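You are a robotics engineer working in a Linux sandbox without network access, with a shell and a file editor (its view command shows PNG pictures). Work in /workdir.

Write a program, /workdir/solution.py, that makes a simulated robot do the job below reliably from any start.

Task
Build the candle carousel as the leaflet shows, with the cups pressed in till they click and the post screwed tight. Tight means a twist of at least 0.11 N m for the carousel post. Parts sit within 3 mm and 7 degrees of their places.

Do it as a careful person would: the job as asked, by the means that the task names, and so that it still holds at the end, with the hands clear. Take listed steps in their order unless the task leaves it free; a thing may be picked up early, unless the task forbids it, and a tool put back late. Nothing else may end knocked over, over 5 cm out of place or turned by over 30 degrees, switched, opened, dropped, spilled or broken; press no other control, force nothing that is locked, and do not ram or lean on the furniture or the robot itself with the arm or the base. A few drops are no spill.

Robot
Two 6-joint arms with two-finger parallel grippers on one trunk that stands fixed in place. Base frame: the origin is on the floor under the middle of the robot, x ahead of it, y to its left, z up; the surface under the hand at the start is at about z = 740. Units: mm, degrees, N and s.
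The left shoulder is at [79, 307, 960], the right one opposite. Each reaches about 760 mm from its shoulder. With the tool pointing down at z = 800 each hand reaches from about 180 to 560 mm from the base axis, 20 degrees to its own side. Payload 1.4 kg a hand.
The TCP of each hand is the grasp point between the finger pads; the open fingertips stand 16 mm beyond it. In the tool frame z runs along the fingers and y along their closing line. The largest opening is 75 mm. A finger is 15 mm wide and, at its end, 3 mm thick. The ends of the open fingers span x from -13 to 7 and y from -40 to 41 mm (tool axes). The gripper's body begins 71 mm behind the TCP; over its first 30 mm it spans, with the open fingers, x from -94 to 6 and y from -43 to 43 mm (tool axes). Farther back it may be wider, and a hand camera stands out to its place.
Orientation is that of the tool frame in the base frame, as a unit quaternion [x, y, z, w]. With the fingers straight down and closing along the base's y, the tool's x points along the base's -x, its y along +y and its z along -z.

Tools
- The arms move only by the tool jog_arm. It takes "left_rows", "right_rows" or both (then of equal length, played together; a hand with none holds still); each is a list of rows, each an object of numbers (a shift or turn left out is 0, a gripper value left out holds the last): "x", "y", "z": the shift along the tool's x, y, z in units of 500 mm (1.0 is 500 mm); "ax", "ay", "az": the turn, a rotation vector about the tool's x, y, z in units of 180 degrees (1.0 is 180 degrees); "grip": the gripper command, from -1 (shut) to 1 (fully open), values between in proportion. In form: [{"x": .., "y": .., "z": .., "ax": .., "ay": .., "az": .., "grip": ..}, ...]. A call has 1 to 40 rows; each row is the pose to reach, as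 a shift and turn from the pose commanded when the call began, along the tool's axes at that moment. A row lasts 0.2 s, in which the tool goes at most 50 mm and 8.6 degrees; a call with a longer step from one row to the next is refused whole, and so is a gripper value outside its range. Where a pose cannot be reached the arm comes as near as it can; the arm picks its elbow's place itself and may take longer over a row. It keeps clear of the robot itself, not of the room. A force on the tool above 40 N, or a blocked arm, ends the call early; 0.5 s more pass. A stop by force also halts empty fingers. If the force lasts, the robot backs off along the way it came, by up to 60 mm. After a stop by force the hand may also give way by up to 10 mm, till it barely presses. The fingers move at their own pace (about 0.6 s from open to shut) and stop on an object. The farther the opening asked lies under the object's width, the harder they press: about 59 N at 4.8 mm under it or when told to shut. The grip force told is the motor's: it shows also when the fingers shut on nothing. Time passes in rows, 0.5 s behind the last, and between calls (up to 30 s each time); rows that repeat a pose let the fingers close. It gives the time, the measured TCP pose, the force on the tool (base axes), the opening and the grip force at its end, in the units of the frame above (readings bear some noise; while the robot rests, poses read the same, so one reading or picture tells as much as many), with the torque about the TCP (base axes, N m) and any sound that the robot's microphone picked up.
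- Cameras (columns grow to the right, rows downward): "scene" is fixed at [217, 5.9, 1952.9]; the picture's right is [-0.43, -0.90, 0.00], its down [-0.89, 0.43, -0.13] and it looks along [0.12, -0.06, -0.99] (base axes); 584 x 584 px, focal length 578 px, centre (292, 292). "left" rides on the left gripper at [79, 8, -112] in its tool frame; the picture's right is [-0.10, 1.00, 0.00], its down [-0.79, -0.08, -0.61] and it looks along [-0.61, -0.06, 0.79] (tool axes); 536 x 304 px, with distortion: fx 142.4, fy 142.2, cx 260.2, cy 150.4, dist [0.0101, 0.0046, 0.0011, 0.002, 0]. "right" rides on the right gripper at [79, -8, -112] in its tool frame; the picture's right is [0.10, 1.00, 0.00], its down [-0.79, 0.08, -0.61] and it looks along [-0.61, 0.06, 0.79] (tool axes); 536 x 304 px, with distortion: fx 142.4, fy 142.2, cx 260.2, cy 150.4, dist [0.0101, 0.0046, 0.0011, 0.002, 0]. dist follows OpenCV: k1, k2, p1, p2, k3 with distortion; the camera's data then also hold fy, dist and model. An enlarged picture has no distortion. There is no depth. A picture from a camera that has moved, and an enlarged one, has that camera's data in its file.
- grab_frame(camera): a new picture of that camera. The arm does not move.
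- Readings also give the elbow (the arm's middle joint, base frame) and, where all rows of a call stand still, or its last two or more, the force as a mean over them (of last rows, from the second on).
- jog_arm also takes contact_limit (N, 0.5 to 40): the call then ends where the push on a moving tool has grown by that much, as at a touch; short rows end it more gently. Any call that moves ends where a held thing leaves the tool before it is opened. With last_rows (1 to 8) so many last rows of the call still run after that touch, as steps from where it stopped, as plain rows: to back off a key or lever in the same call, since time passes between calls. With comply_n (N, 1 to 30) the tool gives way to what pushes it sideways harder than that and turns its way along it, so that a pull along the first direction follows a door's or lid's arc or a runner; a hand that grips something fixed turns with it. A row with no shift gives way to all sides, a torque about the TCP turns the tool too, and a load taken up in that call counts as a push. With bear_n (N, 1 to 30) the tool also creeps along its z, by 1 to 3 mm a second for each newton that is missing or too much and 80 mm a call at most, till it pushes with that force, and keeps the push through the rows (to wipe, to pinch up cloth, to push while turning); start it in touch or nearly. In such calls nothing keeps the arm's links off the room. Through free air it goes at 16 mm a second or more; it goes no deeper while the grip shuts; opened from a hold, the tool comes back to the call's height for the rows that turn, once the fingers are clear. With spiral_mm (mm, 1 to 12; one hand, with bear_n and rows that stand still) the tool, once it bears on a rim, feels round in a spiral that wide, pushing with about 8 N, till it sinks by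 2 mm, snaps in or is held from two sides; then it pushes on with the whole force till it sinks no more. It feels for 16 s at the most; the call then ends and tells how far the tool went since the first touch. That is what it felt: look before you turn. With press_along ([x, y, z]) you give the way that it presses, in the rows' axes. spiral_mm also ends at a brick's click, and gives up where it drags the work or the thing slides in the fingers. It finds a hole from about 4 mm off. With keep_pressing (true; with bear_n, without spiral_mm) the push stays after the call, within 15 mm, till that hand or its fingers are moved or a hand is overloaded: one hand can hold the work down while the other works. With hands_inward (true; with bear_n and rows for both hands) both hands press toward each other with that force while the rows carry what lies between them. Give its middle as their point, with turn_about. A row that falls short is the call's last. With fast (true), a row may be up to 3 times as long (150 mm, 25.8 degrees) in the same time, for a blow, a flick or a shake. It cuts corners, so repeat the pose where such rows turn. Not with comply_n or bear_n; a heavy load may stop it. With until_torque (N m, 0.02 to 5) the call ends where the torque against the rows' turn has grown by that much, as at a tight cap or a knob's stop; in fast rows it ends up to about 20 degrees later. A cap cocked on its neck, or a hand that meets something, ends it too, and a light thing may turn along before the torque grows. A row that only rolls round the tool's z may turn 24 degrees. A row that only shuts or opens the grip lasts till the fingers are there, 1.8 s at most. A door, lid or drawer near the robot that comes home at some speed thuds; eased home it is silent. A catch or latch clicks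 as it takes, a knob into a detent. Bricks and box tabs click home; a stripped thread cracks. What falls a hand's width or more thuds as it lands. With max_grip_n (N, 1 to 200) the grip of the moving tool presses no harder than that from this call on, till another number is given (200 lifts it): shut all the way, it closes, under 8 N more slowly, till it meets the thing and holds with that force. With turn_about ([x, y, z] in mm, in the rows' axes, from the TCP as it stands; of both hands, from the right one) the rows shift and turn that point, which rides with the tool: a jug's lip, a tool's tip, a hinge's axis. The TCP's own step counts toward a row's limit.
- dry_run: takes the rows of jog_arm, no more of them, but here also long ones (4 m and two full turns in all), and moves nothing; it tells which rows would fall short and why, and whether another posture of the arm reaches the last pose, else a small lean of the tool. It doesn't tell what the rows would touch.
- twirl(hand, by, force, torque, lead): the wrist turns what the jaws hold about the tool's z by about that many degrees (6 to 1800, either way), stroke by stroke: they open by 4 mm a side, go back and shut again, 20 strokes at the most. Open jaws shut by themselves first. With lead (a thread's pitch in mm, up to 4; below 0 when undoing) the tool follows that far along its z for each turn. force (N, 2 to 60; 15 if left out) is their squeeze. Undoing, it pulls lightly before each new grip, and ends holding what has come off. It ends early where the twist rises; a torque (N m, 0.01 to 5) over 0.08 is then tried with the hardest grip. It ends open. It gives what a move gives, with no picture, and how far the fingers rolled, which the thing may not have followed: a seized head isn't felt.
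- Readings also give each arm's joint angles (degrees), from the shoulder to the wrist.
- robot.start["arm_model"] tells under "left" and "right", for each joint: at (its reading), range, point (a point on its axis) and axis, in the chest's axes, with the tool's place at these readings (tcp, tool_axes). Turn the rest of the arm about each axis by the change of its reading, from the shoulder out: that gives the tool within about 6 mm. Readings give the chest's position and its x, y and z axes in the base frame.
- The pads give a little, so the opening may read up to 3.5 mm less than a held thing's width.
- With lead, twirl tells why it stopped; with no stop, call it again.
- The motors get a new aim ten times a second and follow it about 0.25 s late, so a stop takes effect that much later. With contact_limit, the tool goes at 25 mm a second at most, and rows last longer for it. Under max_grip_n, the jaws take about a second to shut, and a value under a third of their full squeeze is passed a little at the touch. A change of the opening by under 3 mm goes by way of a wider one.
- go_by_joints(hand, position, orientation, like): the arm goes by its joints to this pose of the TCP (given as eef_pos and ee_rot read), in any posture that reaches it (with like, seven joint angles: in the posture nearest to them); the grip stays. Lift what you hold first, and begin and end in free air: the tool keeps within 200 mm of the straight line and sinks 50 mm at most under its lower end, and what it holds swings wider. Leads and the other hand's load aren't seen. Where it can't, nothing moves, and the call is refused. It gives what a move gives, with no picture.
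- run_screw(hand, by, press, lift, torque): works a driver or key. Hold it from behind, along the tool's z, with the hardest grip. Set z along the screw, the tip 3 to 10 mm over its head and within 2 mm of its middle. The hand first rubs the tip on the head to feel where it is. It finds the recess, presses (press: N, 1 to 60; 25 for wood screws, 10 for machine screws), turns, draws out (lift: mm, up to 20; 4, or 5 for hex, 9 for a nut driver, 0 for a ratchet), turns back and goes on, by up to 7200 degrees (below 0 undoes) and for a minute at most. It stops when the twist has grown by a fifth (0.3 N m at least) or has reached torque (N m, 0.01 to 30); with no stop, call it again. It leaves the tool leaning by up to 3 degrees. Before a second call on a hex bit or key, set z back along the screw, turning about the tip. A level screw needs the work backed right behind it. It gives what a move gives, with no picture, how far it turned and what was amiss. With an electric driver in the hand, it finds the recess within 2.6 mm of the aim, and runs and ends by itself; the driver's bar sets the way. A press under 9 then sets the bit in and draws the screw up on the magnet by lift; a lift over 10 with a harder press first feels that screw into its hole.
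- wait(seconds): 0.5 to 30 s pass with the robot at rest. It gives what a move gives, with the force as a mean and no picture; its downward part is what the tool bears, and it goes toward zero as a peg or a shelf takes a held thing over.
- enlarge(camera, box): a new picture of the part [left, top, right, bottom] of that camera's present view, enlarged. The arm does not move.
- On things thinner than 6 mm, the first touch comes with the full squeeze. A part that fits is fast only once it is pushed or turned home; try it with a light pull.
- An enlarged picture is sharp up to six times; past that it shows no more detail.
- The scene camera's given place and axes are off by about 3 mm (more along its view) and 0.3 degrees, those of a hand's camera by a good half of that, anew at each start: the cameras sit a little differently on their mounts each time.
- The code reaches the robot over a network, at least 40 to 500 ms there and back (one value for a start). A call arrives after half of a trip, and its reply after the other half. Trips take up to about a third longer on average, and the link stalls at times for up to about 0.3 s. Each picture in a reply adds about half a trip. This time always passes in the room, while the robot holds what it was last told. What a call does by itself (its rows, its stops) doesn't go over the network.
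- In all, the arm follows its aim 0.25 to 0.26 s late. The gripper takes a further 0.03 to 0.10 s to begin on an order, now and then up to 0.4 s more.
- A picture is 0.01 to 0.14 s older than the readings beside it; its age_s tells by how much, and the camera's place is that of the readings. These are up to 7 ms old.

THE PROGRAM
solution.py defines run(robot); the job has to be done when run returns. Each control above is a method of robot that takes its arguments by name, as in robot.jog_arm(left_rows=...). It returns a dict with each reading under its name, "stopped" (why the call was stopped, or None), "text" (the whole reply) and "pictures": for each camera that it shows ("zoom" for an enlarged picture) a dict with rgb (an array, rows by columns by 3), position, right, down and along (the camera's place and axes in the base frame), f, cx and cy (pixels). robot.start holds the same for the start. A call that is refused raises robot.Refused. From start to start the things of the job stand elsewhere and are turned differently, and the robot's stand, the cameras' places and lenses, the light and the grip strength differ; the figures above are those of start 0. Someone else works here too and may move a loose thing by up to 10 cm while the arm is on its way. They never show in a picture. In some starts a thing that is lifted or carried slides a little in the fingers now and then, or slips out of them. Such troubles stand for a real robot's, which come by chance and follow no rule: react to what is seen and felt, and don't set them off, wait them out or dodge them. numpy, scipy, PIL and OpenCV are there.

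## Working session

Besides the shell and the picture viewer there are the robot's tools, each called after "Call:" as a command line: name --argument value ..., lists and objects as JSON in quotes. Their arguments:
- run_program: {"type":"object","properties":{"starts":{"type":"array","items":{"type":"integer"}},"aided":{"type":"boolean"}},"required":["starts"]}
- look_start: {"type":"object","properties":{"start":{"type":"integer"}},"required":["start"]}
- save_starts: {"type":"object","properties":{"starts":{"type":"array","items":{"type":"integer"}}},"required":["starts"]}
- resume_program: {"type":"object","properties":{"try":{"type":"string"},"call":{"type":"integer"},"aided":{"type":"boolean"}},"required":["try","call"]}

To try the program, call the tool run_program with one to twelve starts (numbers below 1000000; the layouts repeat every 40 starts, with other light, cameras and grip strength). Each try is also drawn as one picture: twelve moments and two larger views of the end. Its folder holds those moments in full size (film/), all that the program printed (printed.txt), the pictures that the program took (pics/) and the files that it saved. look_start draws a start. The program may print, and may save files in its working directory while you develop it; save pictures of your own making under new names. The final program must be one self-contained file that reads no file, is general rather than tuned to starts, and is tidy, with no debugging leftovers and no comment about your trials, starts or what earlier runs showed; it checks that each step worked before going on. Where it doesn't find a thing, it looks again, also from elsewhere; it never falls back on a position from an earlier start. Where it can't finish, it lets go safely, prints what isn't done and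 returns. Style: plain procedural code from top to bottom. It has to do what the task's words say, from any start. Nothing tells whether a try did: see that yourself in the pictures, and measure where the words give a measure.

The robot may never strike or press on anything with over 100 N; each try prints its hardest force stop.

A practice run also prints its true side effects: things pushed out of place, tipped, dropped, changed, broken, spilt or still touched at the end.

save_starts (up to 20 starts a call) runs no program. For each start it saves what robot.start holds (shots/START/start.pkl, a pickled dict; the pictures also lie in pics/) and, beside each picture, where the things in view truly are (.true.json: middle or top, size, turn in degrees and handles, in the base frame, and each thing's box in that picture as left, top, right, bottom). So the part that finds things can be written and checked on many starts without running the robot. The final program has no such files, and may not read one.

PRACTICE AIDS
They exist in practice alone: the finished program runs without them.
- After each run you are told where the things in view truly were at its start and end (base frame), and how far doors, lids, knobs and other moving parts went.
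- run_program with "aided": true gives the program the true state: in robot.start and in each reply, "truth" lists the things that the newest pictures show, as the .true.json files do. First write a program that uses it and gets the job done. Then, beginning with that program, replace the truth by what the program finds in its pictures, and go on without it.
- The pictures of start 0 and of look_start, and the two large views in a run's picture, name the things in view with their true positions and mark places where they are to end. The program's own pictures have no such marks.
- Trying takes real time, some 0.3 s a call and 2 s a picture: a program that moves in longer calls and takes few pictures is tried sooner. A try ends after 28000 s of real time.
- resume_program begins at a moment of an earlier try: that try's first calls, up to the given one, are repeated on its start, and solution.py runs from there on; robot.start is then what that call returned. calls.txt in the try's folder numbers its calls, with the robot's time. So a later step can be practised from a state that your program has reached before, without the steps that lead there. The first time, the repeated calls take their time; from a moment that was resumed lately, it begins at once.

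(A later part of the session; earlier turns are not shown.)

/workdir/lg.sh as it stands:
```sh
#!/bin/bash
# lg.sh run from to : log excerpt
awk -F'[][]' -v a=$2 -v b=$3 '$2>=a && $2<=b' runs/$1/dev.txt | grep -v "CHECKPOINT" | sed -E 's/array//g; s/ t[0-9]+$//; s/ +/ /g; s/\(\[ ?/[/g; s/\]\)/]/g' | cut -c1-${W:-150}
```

```bash
cd /workdir && W=170 ./lg.sh 042_start24 585 660 | grep -v "TEXT jog_arm head\|TEXT wait head\|THING" | cut -c1-260; grep -h "pushed cup" runs/042_start2*/dev.txt | cut -c1-120
```

```text
[590] recognise cup pic 579 [515. 47. 755.] q 0.81 ([523.1, 38.2, 747.3], [42., 42., -5.])
[590] recognise cup pic 577 [272. 384. 755.] q 0.79 ([267.3, 380.6, 753.6], [2., 0., 0.])
[590] recognise cup pic 590 [519. 23. 755.] q 0.42 ([520.4, 26. , 752.1], [40., 41., -3.])
[590] recognise cup pic 584 [509. 20. 755.] q 0.66 ([517.8, 34.4, 745.6], [46., 35., 3.])
[590] recognise cup pic 574 [273. 376. 755.] q 0.95 ([263.8, 378.3, 747.8], [80., 41., -2.])
[590] recognise cup pic 583 [509. 19. 755.] q 0.46 ([506.4, 25.7, 751.9], [177., 49., -2.])
[593] recognise cup pic 593 [523. 38. 747.] q 0.88 ([520.7, 35.1, 753.3], [43., 43., -5.])
[593] plan cup left 1 pick 8 onward 19 finish 19 best pick 4 best finish 4 turn 0.0 tilts 5 40
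[596] see cup q 0.83 at [518.2 34.7 752.5] [42.4 44.5 -4.4] d [-1.6 0.7 0.7] rot 1.2
[599] see cup q 0.81 at [518.6 35.2 752.7] [42.5 44.5 -4.4] d [0.4 0.5 0.2] rot 0.1
[603] load cup q 0.79 first 0.79 change [1. 0.1 0.2 0.4 0.4 0.4] w 19.5
[603] seat costs [20. 21. 21.]
[605] load cup q 0.79 first 0.79 change [ 0. 0. -0. -0. 0. -0.1] w 19.5
[606] see base q 0.92 at [291.9 -33. 759.8] [48.4 0.1 0.2] d [-0. 2.6 -2.1] rot 0.6
[608] see base q 0.93 at [292. -33. 759.6] [48.3 0.1 0.2] d [ 0.1 -0. -0.2] rot 0.1
[610] see base q 0.92 at [290.6 -33.6 759.4] [48.1 0. 0.2] d [-1.4 -0.6 -0.2] rot 0.3
[612] see base q 0.94 at [290.3 -33.7 759.4] [48.1 0.1 0.2] d [-0.3 -0.1 0.1] rot 0.0
[614] load cup q 0.79 first 0.79 change [ 0. -0. 0. -0.1 0. -0.1] w 19.5
[615] see base q 0.92 at [291.9 -33.6 758.6] [48.1 0. 0.1] d [ 1.5 0.2 -0.9] rot 0.1
[617] see base q 0.92 at [291.1 -34.1 757.9] [47.9 0. 0.1] d [-0.8 -0.5 -0.7] rot 0.3
[619] see base q 0.94 at [289.6 -33.5 757. ] [47.8 0. 0.2] d [-1.5 0.6 -0.9] rot 0.1
[621] see base q 0.93 at [286.6 -32.1 752.5] [48. 0.1 0.5] d [-3.1 1.4 -4.5] rot 0.4
[622] STOP jog_arm stopped in row 2 (left hand): the force on the tool passed its limit at 44 N (the readings are from after the stop); the commanded pose is now the meas
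[622] TROUBLE the left arm was stopped: stopped in row 2 (left hand): the force on the tool passed its limit at 44 N (the readings are from after the stop); the commanded
[624] seat costs [23. 25. 23.]
[626] load cup q 0.79 first 0.79 change [-0. 0. 0. -0.1 0. -0.1] w 19.5
[627] see base q 0.94 at [290. -34.5 760.3] [48. 0.2 0.2] d [ 3.4 -2.5 7.8] rot 0.4
[629] see base q 0.92 at [289.9 -34.7 760.5] [48. 0.1 0.2] d [-0.1 -0.2 0.2] rot 0.0
[631] load cup q 0.78 first 0.78 change [ 0. -0. -0. -0. 0. -0.] w 19.5
[632] see base q 0.92 at [290.6 -35.2 759.3] [48. 0.1 0. ] d [ 0.7 -0.5 -1.1] rot 0.1
[634] see base q 0.91 at [290.6 -35.5 758.6] [48. 0.1 0. ] d [ 0. -0.3 -0.7] rot 0.0
[636] see base q 0.93 at [290.6 -35.2 758. ] [47.9 0.1 0.1] d [-0. 0.3 -0.6] rot 0.1
[638] see base q 0.91 at [289.9 -35.1 756.9] [47.9 0. 0.1] d [-0.7 0.1 -1.1] rot 0.1
[640] STOP jog_arm stopped in row 3 (left hand): the force on the tool passed its limit at 40 N (the readings are from after the stop); the commanded pose is now the meas
[640] TROUBLE the left arm was stopped: stopped in row 3 (left hand): the force on the tool passed its limit at 40 N (the readings are from after the stop); the commanded
[642] seat costs [24. 21. 25.]
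[644] load cup q 0.79 first 0.79 change [-0. 0. -0. -0. 0. -0.1] w 19.5
[645] see base q 0.96 at [291.2 -35. 758.5] [47.5 0.2 -0.1] d [1.3 0. 1.6] rot 0.5
[647] see base q 0.93 at [293.1 -34.2 758.8] [47.9 0.2 -0.1] d [1.8 0.8 0.4] rot 0.3
[649] load cup q 0.79 first 0.79 change [-0. -0. 0. -0. 0. -0.] w 19.5
[650] see base q 0.98 at [292.5 -34.3 758.7] [47.8 0.2 -0.1] d [-0.5 -0.1 -0.1] rot 0.1
[653] pushed cup 14.0 gap 2.8 height nan clicks True [-1.2, -0.4, 10.7]
[658] recognise cup pic 658 [253. 363. 755.] q 0.88 ([265.7, 382.7, 752.2], [3., 1., 2.])
[658] plan cup left 5 pick 1 onward 4 finish 4 best pick 1 best finish 4 turn 0.0 tilts 2 0
[274] pushed cup 14.0 gap 0.2 height nan clicks True [-0.6, -1.2, 14.0]
[331] pushed cup 14.0 gap 5.1 height nan clicks True [0.5, -1.0, 10.1]
[369] pushed cup 14.0 gap 7.3 height nan clicks True [-3.9, 7.8, 8.5]
[394] pushed cup 14.0 gap 2.0 height nan clicks True [-1.1, -0.5, 12.4]
[316] pushed cup 14.0 gap 4.9 height nan clicks True [0.8, 1.3, 9.7]
[353] pushed cup 14.0 gap 5.8 height nan clicks True [1.8, -0.3, 9.5]
[408] pushed cup 14.0 gap 0.7 height nan clicks True [-3.2, -1.5, 12.1]
[444] pushed cup 14.0 gap 3.2 height nan clicks True [3.6, -2.0, 10.1]
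[332] pushed cup 14.0 gap 2.5 height nan clicks True [1.2, -0.1, 12.2]
[389] pushed cup 14.0 gap 5.9 height nan clicks True [-3.5, 0.6, 11.2]
[427] pushed cup 14.0 gap 1.3 height nan clicks True [1.0, 0.4, 13.6]
[487] pushed cup 14.0 gap 6.3 height nan clicks False [-6.8, -3.0, 13.8]
[511] pushed cup 14.0 gap 5.4 height nan clicks True [0.5, 0.0, 11.7]
[275] pushed cup 14.0 gap 2.0 height nan clicks True [1.2, 0.1, 14.1]
[313] pushed cup 14.0 gap 5.5 height nan clicks True [3.0, 1.8, 9.0]
[342] pushed cup 14.0 gap 5.0 height nan clicks True [-0.6, -0.1, 9.7]
[397] pushed cup 14.0 gap 6.8 height nan clicks False [-0.3, 0.5, 10.8]
[399] pushed cup 19.599999999999998 gap 3.7 height nan clicks False [0.7, 0.6, 18.1]
[400] pushed cup 25.2 gap 2.2 height nan clicks False [1.3, -0.1, 23.4]
[414] pushed cup 14.0 gap 4.0 height nan clicks True [-1.1, 0.6, 9.7]
[560] pushed cup 14.0 gap 3.6 height nan clicks True [0.4, -1.6, 10.7]
[653] pushed cup 14.0 gap 2.8 height nan clicks True [-1.2, -0.4, 10.7]
[685] pushed cup 14.0 gap 0.5 height nan clicks True [-0.4, 0.3, 14.4]
[717] pushed cup 14.0 gap 5.3 height nan clicks True [5.5, -3.6, 8.4]
[272] pushed cup 14.0 gap 0.3 height nan clicks True [1.5, -0.7, 14.0]
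[301] pushed cup 14.0 gap 0.8 height nan clicks True [-0.3, 0.3, 11.8]
[335] pushed cup 14.0 gap 4.7 height nan clicks True [-1.9, 2.3, 10.2]
[369] pushed cup 14.0 gap 7.2 height nan clicks False [-0.8, 1.4, 11.4]
[371] pushed cup 19.599999999999998 gap 5.0 height nan clicks False [-1.0, 0.6, 21.0]
[373] pushed cup 25.2 gap 4.2 height nan clicks False [-1.4, 1.6, 25.2]
[386] pushed cup 14.0 gap 1.0 height nan clicks True [-0.5, -0.7, 13.6]
[238] pushed cup 14.0 gap 2.4 height nan clicks True [-1.2, 0.1, 12.7]
[272] pushed cup 14.0 gap 5.8 height nan clicks True [0.4, -1.8, 9.0]
[308] pushed cup 14.0 gap 1.5 height nan clicks True [1.2, 1.4, 13.0]
[338] pushed cup 14.0 gap 5.3 height nan clicks True [-1.3, 0.3, 10.2]
[250] pushed cup 14.0 gap 4.3 height nan clicks False [-0.6, 0.1, 12.4]
[252] pushed cup 19.599999999999998 gap 3.6 height nan clicks False [0.3, 0.1, 16.6]
[254] pushed cup 25.2 gap 3.5 height nan clicks True [1.7, -2.7, 19.4]
[288] pushed cup 14.0 gap 6.2 height nan clicks False [-1.5, 1.0, 11.4]
[290] pushed cup 19.599999999999998 gap 4.2 height nan clicks False [-0.8, -0.5, 18.8]
[291] pushed cup 25.2 gap 1.8 height nan clicks False [-1.7, 1.1, 23.6]
[305] pushed cup 14.0 gap 5.0 height nan clicks True [1.7, -1.7, 10.1]
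[345] pushed cup 14.0 gap 0.0 height nan clicks True [-1.7, 2.3, 13.2]
[376] pushed cup 14.0 gap 4.9 height nan clicks True [-0.8, 0.9, 9.5]
[441] pushed cup 14.0 gap 5.6 height nan clicks True [-3.0, 3.2, 9.9]
[470] pushed cup 14.0 gap 4.4 height nan clicks True [-3.1, 0.7, 12.2]
[496] pushed cup 14.0 gap 6.7 height nan clicks True [-5.6, 1.9, 11.5]
[524] pushed cup 14.0 gap 2.0 height nan clicks True [2.6, -2.5, 13.9]
[285] pushed cup 14.0 gap 1.6 height nan clicks True [-2.6, -1.4, 14.8]
[314] pushed cup 14.0 gap 5.4 height nan clicks True [-2.1, 2.1, 8.7]
[344] pushed cup 14.0 gap 2.4 height nan clicks True [-0.2, -1.2, 13.4]
[379] pushed cup 14.0 gap 7.6 height nan clicks False [1.6, -4.0, 12.3]
[381] pushed cup 19.599999999999998 gap 5.8 height nan clicks False [-0.7, 0.7, 20.3]
[383] pushed cup 25.2 gap 4.3 height nan clicks False [-0.8, 1.3, 25.1]
[397] pushed cup 14.0 gap 7.3 height nan clicks False [1.1, -2.2, 12.8]
[399] pushed cup 19.599999999999998 gap 5.9 height nan clicks False [-0.2, 1.0, 17.7]
[401] pushed cup 25.2 gap 4.3 height nan clicks False [-0.2, -0.3, 24.6]
[415] pushed cup 14.0 gap 7.9 height nan clicks False [0.5, -1.4, 12.7]
[417] pushed cup 19.599999999999998 gap 6.0 height nan clicks False [-1.1, 0.0, 20.2]
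[419] pushed cup 25.2 gap 4.6 height nan clicks False [-0.6, 2.0, 26.9]
[433] pushed cup 14.0 gap 7.7 height nan clicks False [0.5, 1.0, 10.5]
[435] pushed cup 19.599999999999998 gap 6.1 height nan clicks False [-0.7, 2.8, 18.2]
[437] pushed cup 25.2 gap 4.7 height nan clicks False [-3.1, 3.9, 24.2]
[446] pushed cup 14.0 gap 8.0 height nan clicks False [0.1, 0.6, 10.9]
[448] pushed cup 19.599999999999998 gap 6.0 height nan clicks False [0.2, -0.2, 20.3]
[450] pushed cup 25.2 gap 4.2 height nan clicks False [1.4, -0.8, 25.9]
[463] pushed cup 14.0 gap 7.1 height nan clicks False [0.4, -0.7, 12.2]
[465] pushed cup 19.599999999999998 gap 5.6 height nan clicks False [1.5, -2.8, 20.7]
[467] pushed cup 25.2 gap 4.8 height nan clicks False [1.5, -2.7, 24.6]
[496] pushed cup 14.0 gap 5.3 height nan clicks True [-0.8, 2.9, 11.1]
```

```bash
cd /workdir && wc -l src/*.py && cat build.sh && cat src/5_survey.py
```

```text
   139 src/1_geometry.py
   158 src/2_models.py
   271 src/3_vision.py
   301 src/4_arm.py
   336 src/5_survey.py
   374 src/6_plan.py
   482 src/7_hands.py
   170 src/8_job.py
  2231 total
#!/bin/bash
# build.sh [dev [experiment.py]]
cd /workdir
if [ "$1" = dev ]; then cat src/[0-9]*.py dev.py ${2:+ex.py $2} > solution.py; else cat src/[0-9]*.py | grep -v "# DEV$" > solution.py; fi
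python -m py_compile solution.py && wc -l solution.py


# ---------------------------------------------------------------- finding the things

def resting(height, pitch=0.0, roll=0.0):
    return shift(z=TABLE + height) @ turn(Y, pitch) @ turn(X, roll)


ALL_ROUND = np.arange(0.0, 360, 12)
# How each kind can lie on the table, the likeliest way first, and the turns that look different.
RESTING = {
    "base": [(resting(BASE_HEIGHT), np.arange(0.0, 90, 7.5))],
    "full rack": [(resting(0), np.arange(0.0, 360, 6))],
    "candle rack": [(resting(0), np.arange(0.0, 360, 6))],
    "vane rack": [(resting(0), np.arange(0.0, 180, 4))],
    "hub": [(resting(17), np.arange(0.0, 60, 7.5)), (resting(26.4, 143), ALL_ROUND[::2])],
    "cup": [(resting(12), [0]), (resting(16, 180), [0]), (resting(13.3, 45.5), ALL_ROUND[::2]),
            (resting(16.1, 116), ALL_ROUND[::2])],
    "candle": [(resting(6.5, 90), ALL_ROUND), (resting(0), [0])],
    "post": [(resting(10, 90), np.arange(0.0, 360, 6)), (resting(0), [0])],
    "vane": [(resting(*way), ALL_ROUND) for way in ((6.2, -4.2, -76.9), (7, -8.3, 90), (18.5, 6.7, 144.5), (26, 0, 0),
                                                    (11.5, 11, 10), (12, -20, -35), (22, 15, -70), (7, -8.3, -90))],
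}
# The colour that gives each kind away, its height, its least area, how far it may lie from the middle,
# and how well the model must fit for a find.
CLUES = {"base": ("brown", 20, 7000, 45, 0.5), "hub": ("brown", 20, 1500, 25, 0.55), "cup": ("brass", 15, 150, 18, 0.55),
         "candle": ("red", 8, 150, 25, 0.68), "post": ("wood", 10, 1000, 50, 0.68), "vane": ("steel", 15, 130, 32, 0.7),
         **dict.fromkeys(("full rack", "candle rack", "vane rack"), ("wood", 25, 2500, 90, 0.55))}
TOPS = {"base": 0, "hub": 0, "vane rack": 25.6, "candle rack": 27.6}     # what a part may have fallen onto
GOOD_FIT = 0.5      # enough where a thing is expected


def corners_of(thing):
    return put(thing["pose"], MODELS[thing["kind"]]["corners"])


def resting_ways(kind, picture, place, around, reach):
    """How a thing that shows near a place may lie: only vanes and what has fallen lie in more than one way."""
    if kind not in state["fallen"]:
        return RESTING[kind] if kind == "vane" else RESTING[kind][:1]
    levels = [TABLE]
    for thing in around:
        if thing["kind"] in TOPS:
            level = thing["pose"][2, 3] + TOPS[thing["kind"]]
            spot = on_level(picture, project(picture, [place])[0], level)
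            levels += [level] if model_gaps(spot[None, :, None], np.zeros(1), placed([thing]), reach)[0] < reach else []
    return [(shift(z=level - TABLE) @ rest, yaws) for level in levels for rest, yaws in RESTING[kind]]


def mistaken(kind, pose, picture, around):
    """Whether a find is only another part of its kind that sits in its rack or in the carousel."""
    middle = put(pose, [MODELS[kind]["middle"]])
    pixel, slack = tuple(project(picture, middle)[0]), 10 / pixel_size(picture, middle[0])
    outlines = [cv2.convexHull(project(picture, corners_of(thing)).astype(np.float32))
                for thing in around if thing["kind"] == kind and thing["on"]]
    return any(cv2.pointPolygonTest(outline, pixel, True) > -slack for outline in outlines)


def shows_bore(pose, picture):
    """Whether what passes for the flat end of a cup's peg is darker than the flange round it, and so is the bore."""
    def lightness(*profile):
        pixels = project(picture, put(pose, lathe(*profile)))[None].astype(np.float32) - 0.5
        return cv2.remap(picture["lab"][..., 0], pixels, None, cv2.INTER_LINEAR)

    eye = put(inv(pose), [picture["eye"][:3, 3]])[0]
    end, flange = lightness((2, -12), (4, -12), (5.2, -12), (6.2, -12)), lightness((14, -3), (16, -3))
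    return eye[Z] < -0.65 * norm(eye) and np.percentile(end, 10) < 0.87 * np.median(flange)


def look_alikes(kind, pose, quality, turns):
    """What else a fair fit may be: a disc turned otherwise, a rod slid along, the candles' rack slid or turned round."""
    if kind in ("base", "hub") and tilt_of(pose) < 15 and 0.3 < quality < 0.85:
        return pose @ turns
    if kind in ("post", "candle") and tilt_of(pose) > 50 and 0.2 < quality < 0.85:
        return pose @ shift(z=MODELS[kind]["radius"] * np.linspace(-1.2, 1.2, 17))
    if kind == "full rack" and 0.2 < quality:
        return [pose @ turn(Z, flip) @ shift(x) for flip, x in zip(*grid((0, 180), np.arange(-120, 121, 20)))]
    return []


def recognise(kind, picture, place, around, reach=None, ways=None):
    """The pose and quality of the best fitting thing of this kind near a place."""
    model, best = MODELS[kind], (None, 0.0)
    for rank, (rest, yaws) in enumerate(ways or resting_ways(kind, picture, place, around, 20)):
        turns = turn(Z, np.array(yaws, float))
        middles = put(turns @ rest, [model["middle"]])[:, 0]
        poses = shift(*(on_level(picture, project(picture, [place])[0], middles[0, 2]) - middles).T) @ turns @ rest
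        loose = (3, 1.5, 1.5) if tilt_of(rest) < 1 and kind != "base" else (8, 6, 6)
        spread, search = (15, 15, *loose, 15), 2.5 + model["radius"] / 12
        for guess in match(model, poses, picture, reach or CLUES[kind][3], around)[:2]:
            pose, quality = fit(model, guess, picture, spread, search, around)
            pose, quality = max((fit(model, other, picture, spread, search / (1 + (kind in ("base", "hub"))), around)
                                 for other in look_alikes(kind, pose, quality, turns)),
                                key=lambda result: result[1], default=(pose, quality))
            if kind == "cup" and shows_bore(pose, picture):
                flipped = fit(model, pose @ turn(X, 180), picture, spread, search, around)
                pose, quality = flipped if flipped[1] > quality - 0.25 else (pose, quality)
            if quality - 0.05 * (rank > 0) > best[1] and not mistaken(kind, pose, picture, around):
                best = pose, quality - 0.05 * (rank > 0)
        if best[1] > 0.85:
            break
    return best


def collect(kind, count, pictures):
    """Add things of one kind that the pictures show, the best seen first, till there are this many."""
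    colour, height, area, _, sure = CLUES[kind]
    clues = [(pixels, place, picture) for picture in pictures for pixels, place in patches(picture, colour, height, area)]
    found = []
    for _, place, picture in sorted(clues, key=lambda clue: -clue[0])[:40]:
        if all(norm(place - seen) > 22 or merit < 0.55 for merit, _, seen in found):
            pose, quality = recognise(kind, picture, place, things)
            if quality > sure:
                found.append((quality - 0.25 * pixel_size(picture, place), pose, place))
    model = MODELS[kind]
    for _, pose, _ in sorted(found, key=lambda entry: -entry[0]):
        middle = put(pose, [model["middle"]])[0]
        apart = all(norm(middle - middle_of(thing)) > 25 for thing in all_of(kind))
        if apart and len(all_of(kind)) < count:
            add_thing(kind, pose)
    return len(all_of(kind)) == count


def screened(thing, eyes):
    """For each of the eyes, the share of a thing that the robot or other things hide."""
    points = MODELS[thing["kind"]]["point"]
    points = put(thing["pose"], points[np.linspace(0, len(points) - 1, 11).astype(int)])
    near = [other for other in apart_from(thing) if norm((middle_of(other) - middle_of(thing))[:2]) < 220]
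    return np.mean(np.any([behind(planes @ inv(pose), eyes[:, None], points, 3.0)
                           for model, pose in placed(near) + [(SHELF, np.eye(4))] for planes in model["planes"]], 0), 1)


def viewpoint(hand, point, distance, unlike=(), slant=0.0, thing=None):
    """The cost and posture for seeing a point from above at this slant, and otherwise than from the given postures."""
    bearing = np.degrees(np.arctan2(*(point - arm_root(hand)[:3, 3])[1::-1]))
    swing, tilt, off_axis, farther = grid(np.arange(-90, 91, 22.5), np.arange(-40, 69, 6), (10, 17, 24),
                                          (1, 1.1, 1.25, 1.45, 1.7, 2.2, 3))
    tools = pointing(bearing + swing, tilt)
    sight = (tools @ turn(Y, -off_axis))[:, :3, 2]
    eyes = point - sight * (distance * farther)[:, None]
    tools[:, :3, 3] = eyes - put(tools, [state[hand]["mount"][:3, 3]])[:, 0]
    joints = joints_for(hand, tools)
    angle = np.degrees(np.arccos(-sight[:, 2]))
    cost = abs(angle - slant) + lack(50, angle) ** 2 / 4 + 50 * (farther - 1) + 0.15 * abs(swing) + 0.2 * off_axis
    for posture in unlike:
        cost += 80 * np.exp(-(norm(joints - posture, axis=1) / 70) ** 2)
    usable, best = np.flatnonzero(joint_room(hand, joints) > 4), (np.inf, np.full(6, np.nan))
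    for some in np.array_split(usable[np.argsort(cost[usable])], 1 + len(usable) // 100):
        if len(some) and cost[some[0]] < best[0]:
            gaps = gaps_at(hand, joints[some], carried_by(hand), apart_from(state[hand]["load"]))
            total = np.where(np.all(gaps > [20, 60 if state["floor"] == TABLE else 0], 1), cost[some], np.inf)
            total += 150 * screened(thing, eyes[some]) if thing else 0
            best = (total.min(), joints[some[total.argmin()]]) if total.min() < best[0] else best
    return best


def go_to(hand, joints):
    park(other_hand(hand))
    travel(hand, joints)
    return joints


def look_at(hand, point, distance, unlike=()):
    return go_to(hand, viewpoint(hand, point, distance, unlike)[1])


def table_pictures(round_number):
    """Pictures that cover the table; each round looks from other places."""
    pictures = []
    for hand in HANDS:
        for x in (230, 400, 570):
            spot = np.array([x, 280 * SIDE[hand], TABLE]) + (dice.uniform(-70, 70, 3) * [1, 1.5, 0] if round_number else 0)
            seen = state.setdefault(("seen from", hand, x), [])
            seen.append(look_at(hand, spot, 340, seen[-2:]))
            pictures += [snap(hand, spot + slab((-110, 160), ys, [0])) for ys in ((-400, 30), (-30, 400))]
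    return pictures


def map_table(pictures):
    """Find the table's edges, the wall beside it and the leaflet on it, from where the table's colour shows."""
    xs, ys = np.arange(60.0, 1040, 4), np.arange(-900.0, 800, 4)
    cells = np.column_stack(grid(xs, ys, [TABLE]))
    blue = np.zeros((len(xs), len(ys)), np.float32)
    for picture in pictures:
        pixels = project(picture, cells).reshape(len(xs), len(ys), 2).astype(np.float32)
        blue = np.maximum(blue, cv2.remap(picture["shares"]["table"] * (1 - picture["hidden"]), pixels, None,
                                          cv2.INTER_LINEAR))
    across, along = ys[(blue > 0.6).sum(0) > 35], xs[(blue > 0.6).sum(1) > 50]
    state["table"] = np.array([[min(along.min(), 170), across.min()], [along.max() + 100, across.max()]])
    state["table seen"] = np.array([[along.min(), across.min()], [along.max(), across.max()]])
    state["wall"] = across.max() + 100
    foot = np.ones((21, 121), np.float32)
    foot[10:, 8:-8] = -1
    best = []
    for yaw in np.arange(-12.0, 13, 2):
        canvas = cv2.warpAffine(np.pad(foot, ((15, 15), (0, 0))), cv2.getRotationMatrix2D((60, 25), yaw, 1), (121, 51))
        _, score, _, (column, row) = cv2.minMaxLoc(cv2.matchTemplate(blue - 0.5, canvas, cv2.TM_CCORR)[100:])
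        best.append((score, xs[100 + row + 25] - 6, ys[column + 60], yaw))
    _, x, y, yaw = max(best)
    add_thing("leaflet", shift(x, y, TABLE) @ turn(Z, yaw))


def find_all(wanted, pictures):
    """Collect the wanted numbers of things; while some are missing, look again from elsewhere."""
    for round_number in range(1, 5):
        if all([len(all_of(kind)) == count or collect(kind, count, pictures) for kind, count in wanted.items()]):
            return True
        if round_number < 4:
            pictures += table_pictures(round_number)
            pictures += [snap("scene", slab((x, x + 330), (y, y + 330), [TABLE])) for x in (150, 450)
                         for y in (-690, -380, -70, 240)] if round_number == 2 else []
    return False


# ---------------------------------------------------------------- calibration

def set_up(robot):
    state.clear()
    things.clear()
    state.update(robot=robot, reading=robot.start, wall=560.0, sightings=[], fallen=set(),
                 clicked=False, table=np.array([[90.0, -850], [1000, 700]]))
    state.update({"carried for": [], "hub turns": 0, "step": None, "part": None, "last trouble": "not all parts were found"})
    for hand in HANDS:
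        arm = state[hand] = dict(offsets=np.zeros(6), root=np.zeros(3), slack=np.zeros(6), push=np.zeros(6), force=None,
                                 load=None, top=None, barred=[])
        arm["mount"] = arm["told mount"] = inv(tool_of(hand)) @ camera_pose(robot.start["pictures"][hand])


def calibrate_camera(hand):
    """Find where the camera really sits on the hand, from how it sees the fingertips."""
    picture = snap(hand, put(tool_of(hand), slab((-30, 6), (-48, 48), (-20, 16))))
    picture["screens"] = []
    model = make_model(finger_solids(opening_of(hand))[:2], step=0.8)
    guesses = picture["tool"] @ shift(*grid((-2.5, 2.5), (-2.5, 2.5), [0]))
    pose, quality = max((fit(model, guess, picture, (3, 3, 3, 0.02, 0.02, 0.02), 4, prior=picture["tool"])
                         for guess in guesses), key=lambda result: result[1])
    if quality > 0.4:
        state[hand]["mount"] = inv(pose) @ picture["eye"]
    return quality > 0.4


def solve_offsets(base):
    """Choose the offsets of the arms' joints and roots so that all sightings agree on a base that lies level.

    Someone may have moved the base between two sightings; that is assumed if it explains them far better.
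    """
    hands, joints, seen = map(np.array, zip(*state["sightings"]))

    def sighted(values):
        tools = np.empty_like(seen)
        for hand, own in zip(HANDS, values[:18].reshape(2, 9)):
            tools[hands == hand] = shift(*own[6:] - state[hand]["root"]) @ tool_at(hand, joints[hands == hand] + own[:6])
        return tools @ seen

    def bases(values):
        x, y, yaw = values[18:].reshape(2, 3).T
        return shift(x, y, TABLE + BASE_HEIGHT) @ turn(Z, yaw)

    def errors(values, unmoved):
        error = inv(bases(values))[(np.arange(len(seen)) >= unmoved).astype(int)] @ sighted(values)
        error = error @ turn(Z, -90 * np.round(yaw_of(error) / 90))
        steps = np.c_[error[:, :3, 3], Rotation.from_matrix(error[:, :3, :3]).as_rotvec(degrees=True)]
        return np.r_[3 * np.arcsinh(steps / [3, 3, 3, 1, 1, 1.3]).ravel(),
                     values[:18] / np.tile([1.5, 2, 2, 3, 3, 3, 6, 6, 5], 2)]

    start = np.ravel([np.r_[state[hand]["offsets"], state[hand]["root"]] for hand in HANDS])
    solutions = []
    for unmoved in range(len(seen)):
        ends = sighted(start)[[0, unmoved]]
        solution = least_squares(errors, np.r_[start, np.c_[ends[:, :2, 3], yaw_of(ends)].ravel()], args=(unmoved,),
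                                 ftol=1e-4)
        solutions.append((solution.cost + 25 * (unmoved > 0), solution.x))
    values = min(solutions, key=lambda entry: entry[0])[1]
    log('costs', np.array([cost for cost, _ in solutions]).round())  # DEV
    for hand, own in zip(HANDS, values[:18].reshape(2, 9)):
        state[hand].update(offsets=own[:6], root=own[6:])
    base["pose"] = bases(values)[1]


def calibrate_arm(hand, base, distances):
    """Look at the base from several sides and distances, and correct the joints' readings by it."""
    postures = [joints + state[hand]["offsets"] for side, joints, _ in state["sightings"] if side == hand]
    before, reach = len(postures), 20 if postures else 50
    sighted = 0
    for distance in distances * 2 + [340] * 2:
        postures.append(look_at(hand, base["pose"][:3, 3], max(distance, 3 * reach), postures))
        picture = snap(hand, corners_of(base), reach)
        pose, quality = recognise("base", picture, middle_of(base), others(base), reach + 25)
        if quality > 0.7:
            pose, quality = fit(MODELS["base"], pose, picture, (30, 30, 30, 10, 10, 10), 2, others(base))
            state["sightings"].append((hand, picture["joints"], inv(picture["tool"]) @ pose))
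            solve_offsets(base)
            sighted, reach = sighted + 1, 15
        else:
            reach = 40 if look_for(base, 130, True) else 110
        if sighted == len(distances):
            return
    if before + sighted < 2:
        raise Trouble(f"the {hand} camera does not see the base well enough")


def survey():
    """Calibrate both arms and find everything on the table."""
    things.clear()
    state["floor"] = TABLE + 232
    for hand in HANDS:
        follow(hand, [joints_of(hand) - [0, 10, 0, 0, 0, 0]])
    for hand in HANDS:
        park(hand)
    for hand in HANDS:
        set_fingers(hand, FULL_OPENING)
        for x in (400, 300, 500):
            look_at(hand, np.array([x, 100 * SIDE[hand], TABLE]), 400)
            if calibrate_camera(hand):
                break
        else:
            raise Trouble(f"the {hand} camera does not see the fingers")
    if not find_all({"base": 1}, [snap("right", slab((280, 680), (-300, 200), [TABLE]))]):
        raise Trouble("the base was not found")
    base = all_of("base")[0]
    base["done"] = True
    for hand, distances in (("right", [340, 340, 400]), ("left", [340, 340, 400, 340]), ("right", [340])):
        calibrate_arm(hand, base, distances)
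    state["floor"] = TABLE + 212
    pictures = table_pictures(0)
    map_table(pictures)
    find_all({"full rack": 1, "vane rack": 1, "hub": 1, "cup": 4, "vane": 6}, pictures)
    if not all_of("full rack"):
        raise Trouble("the rack with the candles was not found")
    rack = all_of("full rack")[0]
    rack["kind"] = "candle rack"
    for kind, seat in [("post", RACKED_POST)] + [("candle", seat) for seat in RACKED_CANDLES]:
        add_thing(kind, rack["pose"] @ seat, rack)
    state["floor"] = TABLE
    for hand in HANDS[::-1]:
        calibrate_arm(hand, base, [220, 220, 260])
```

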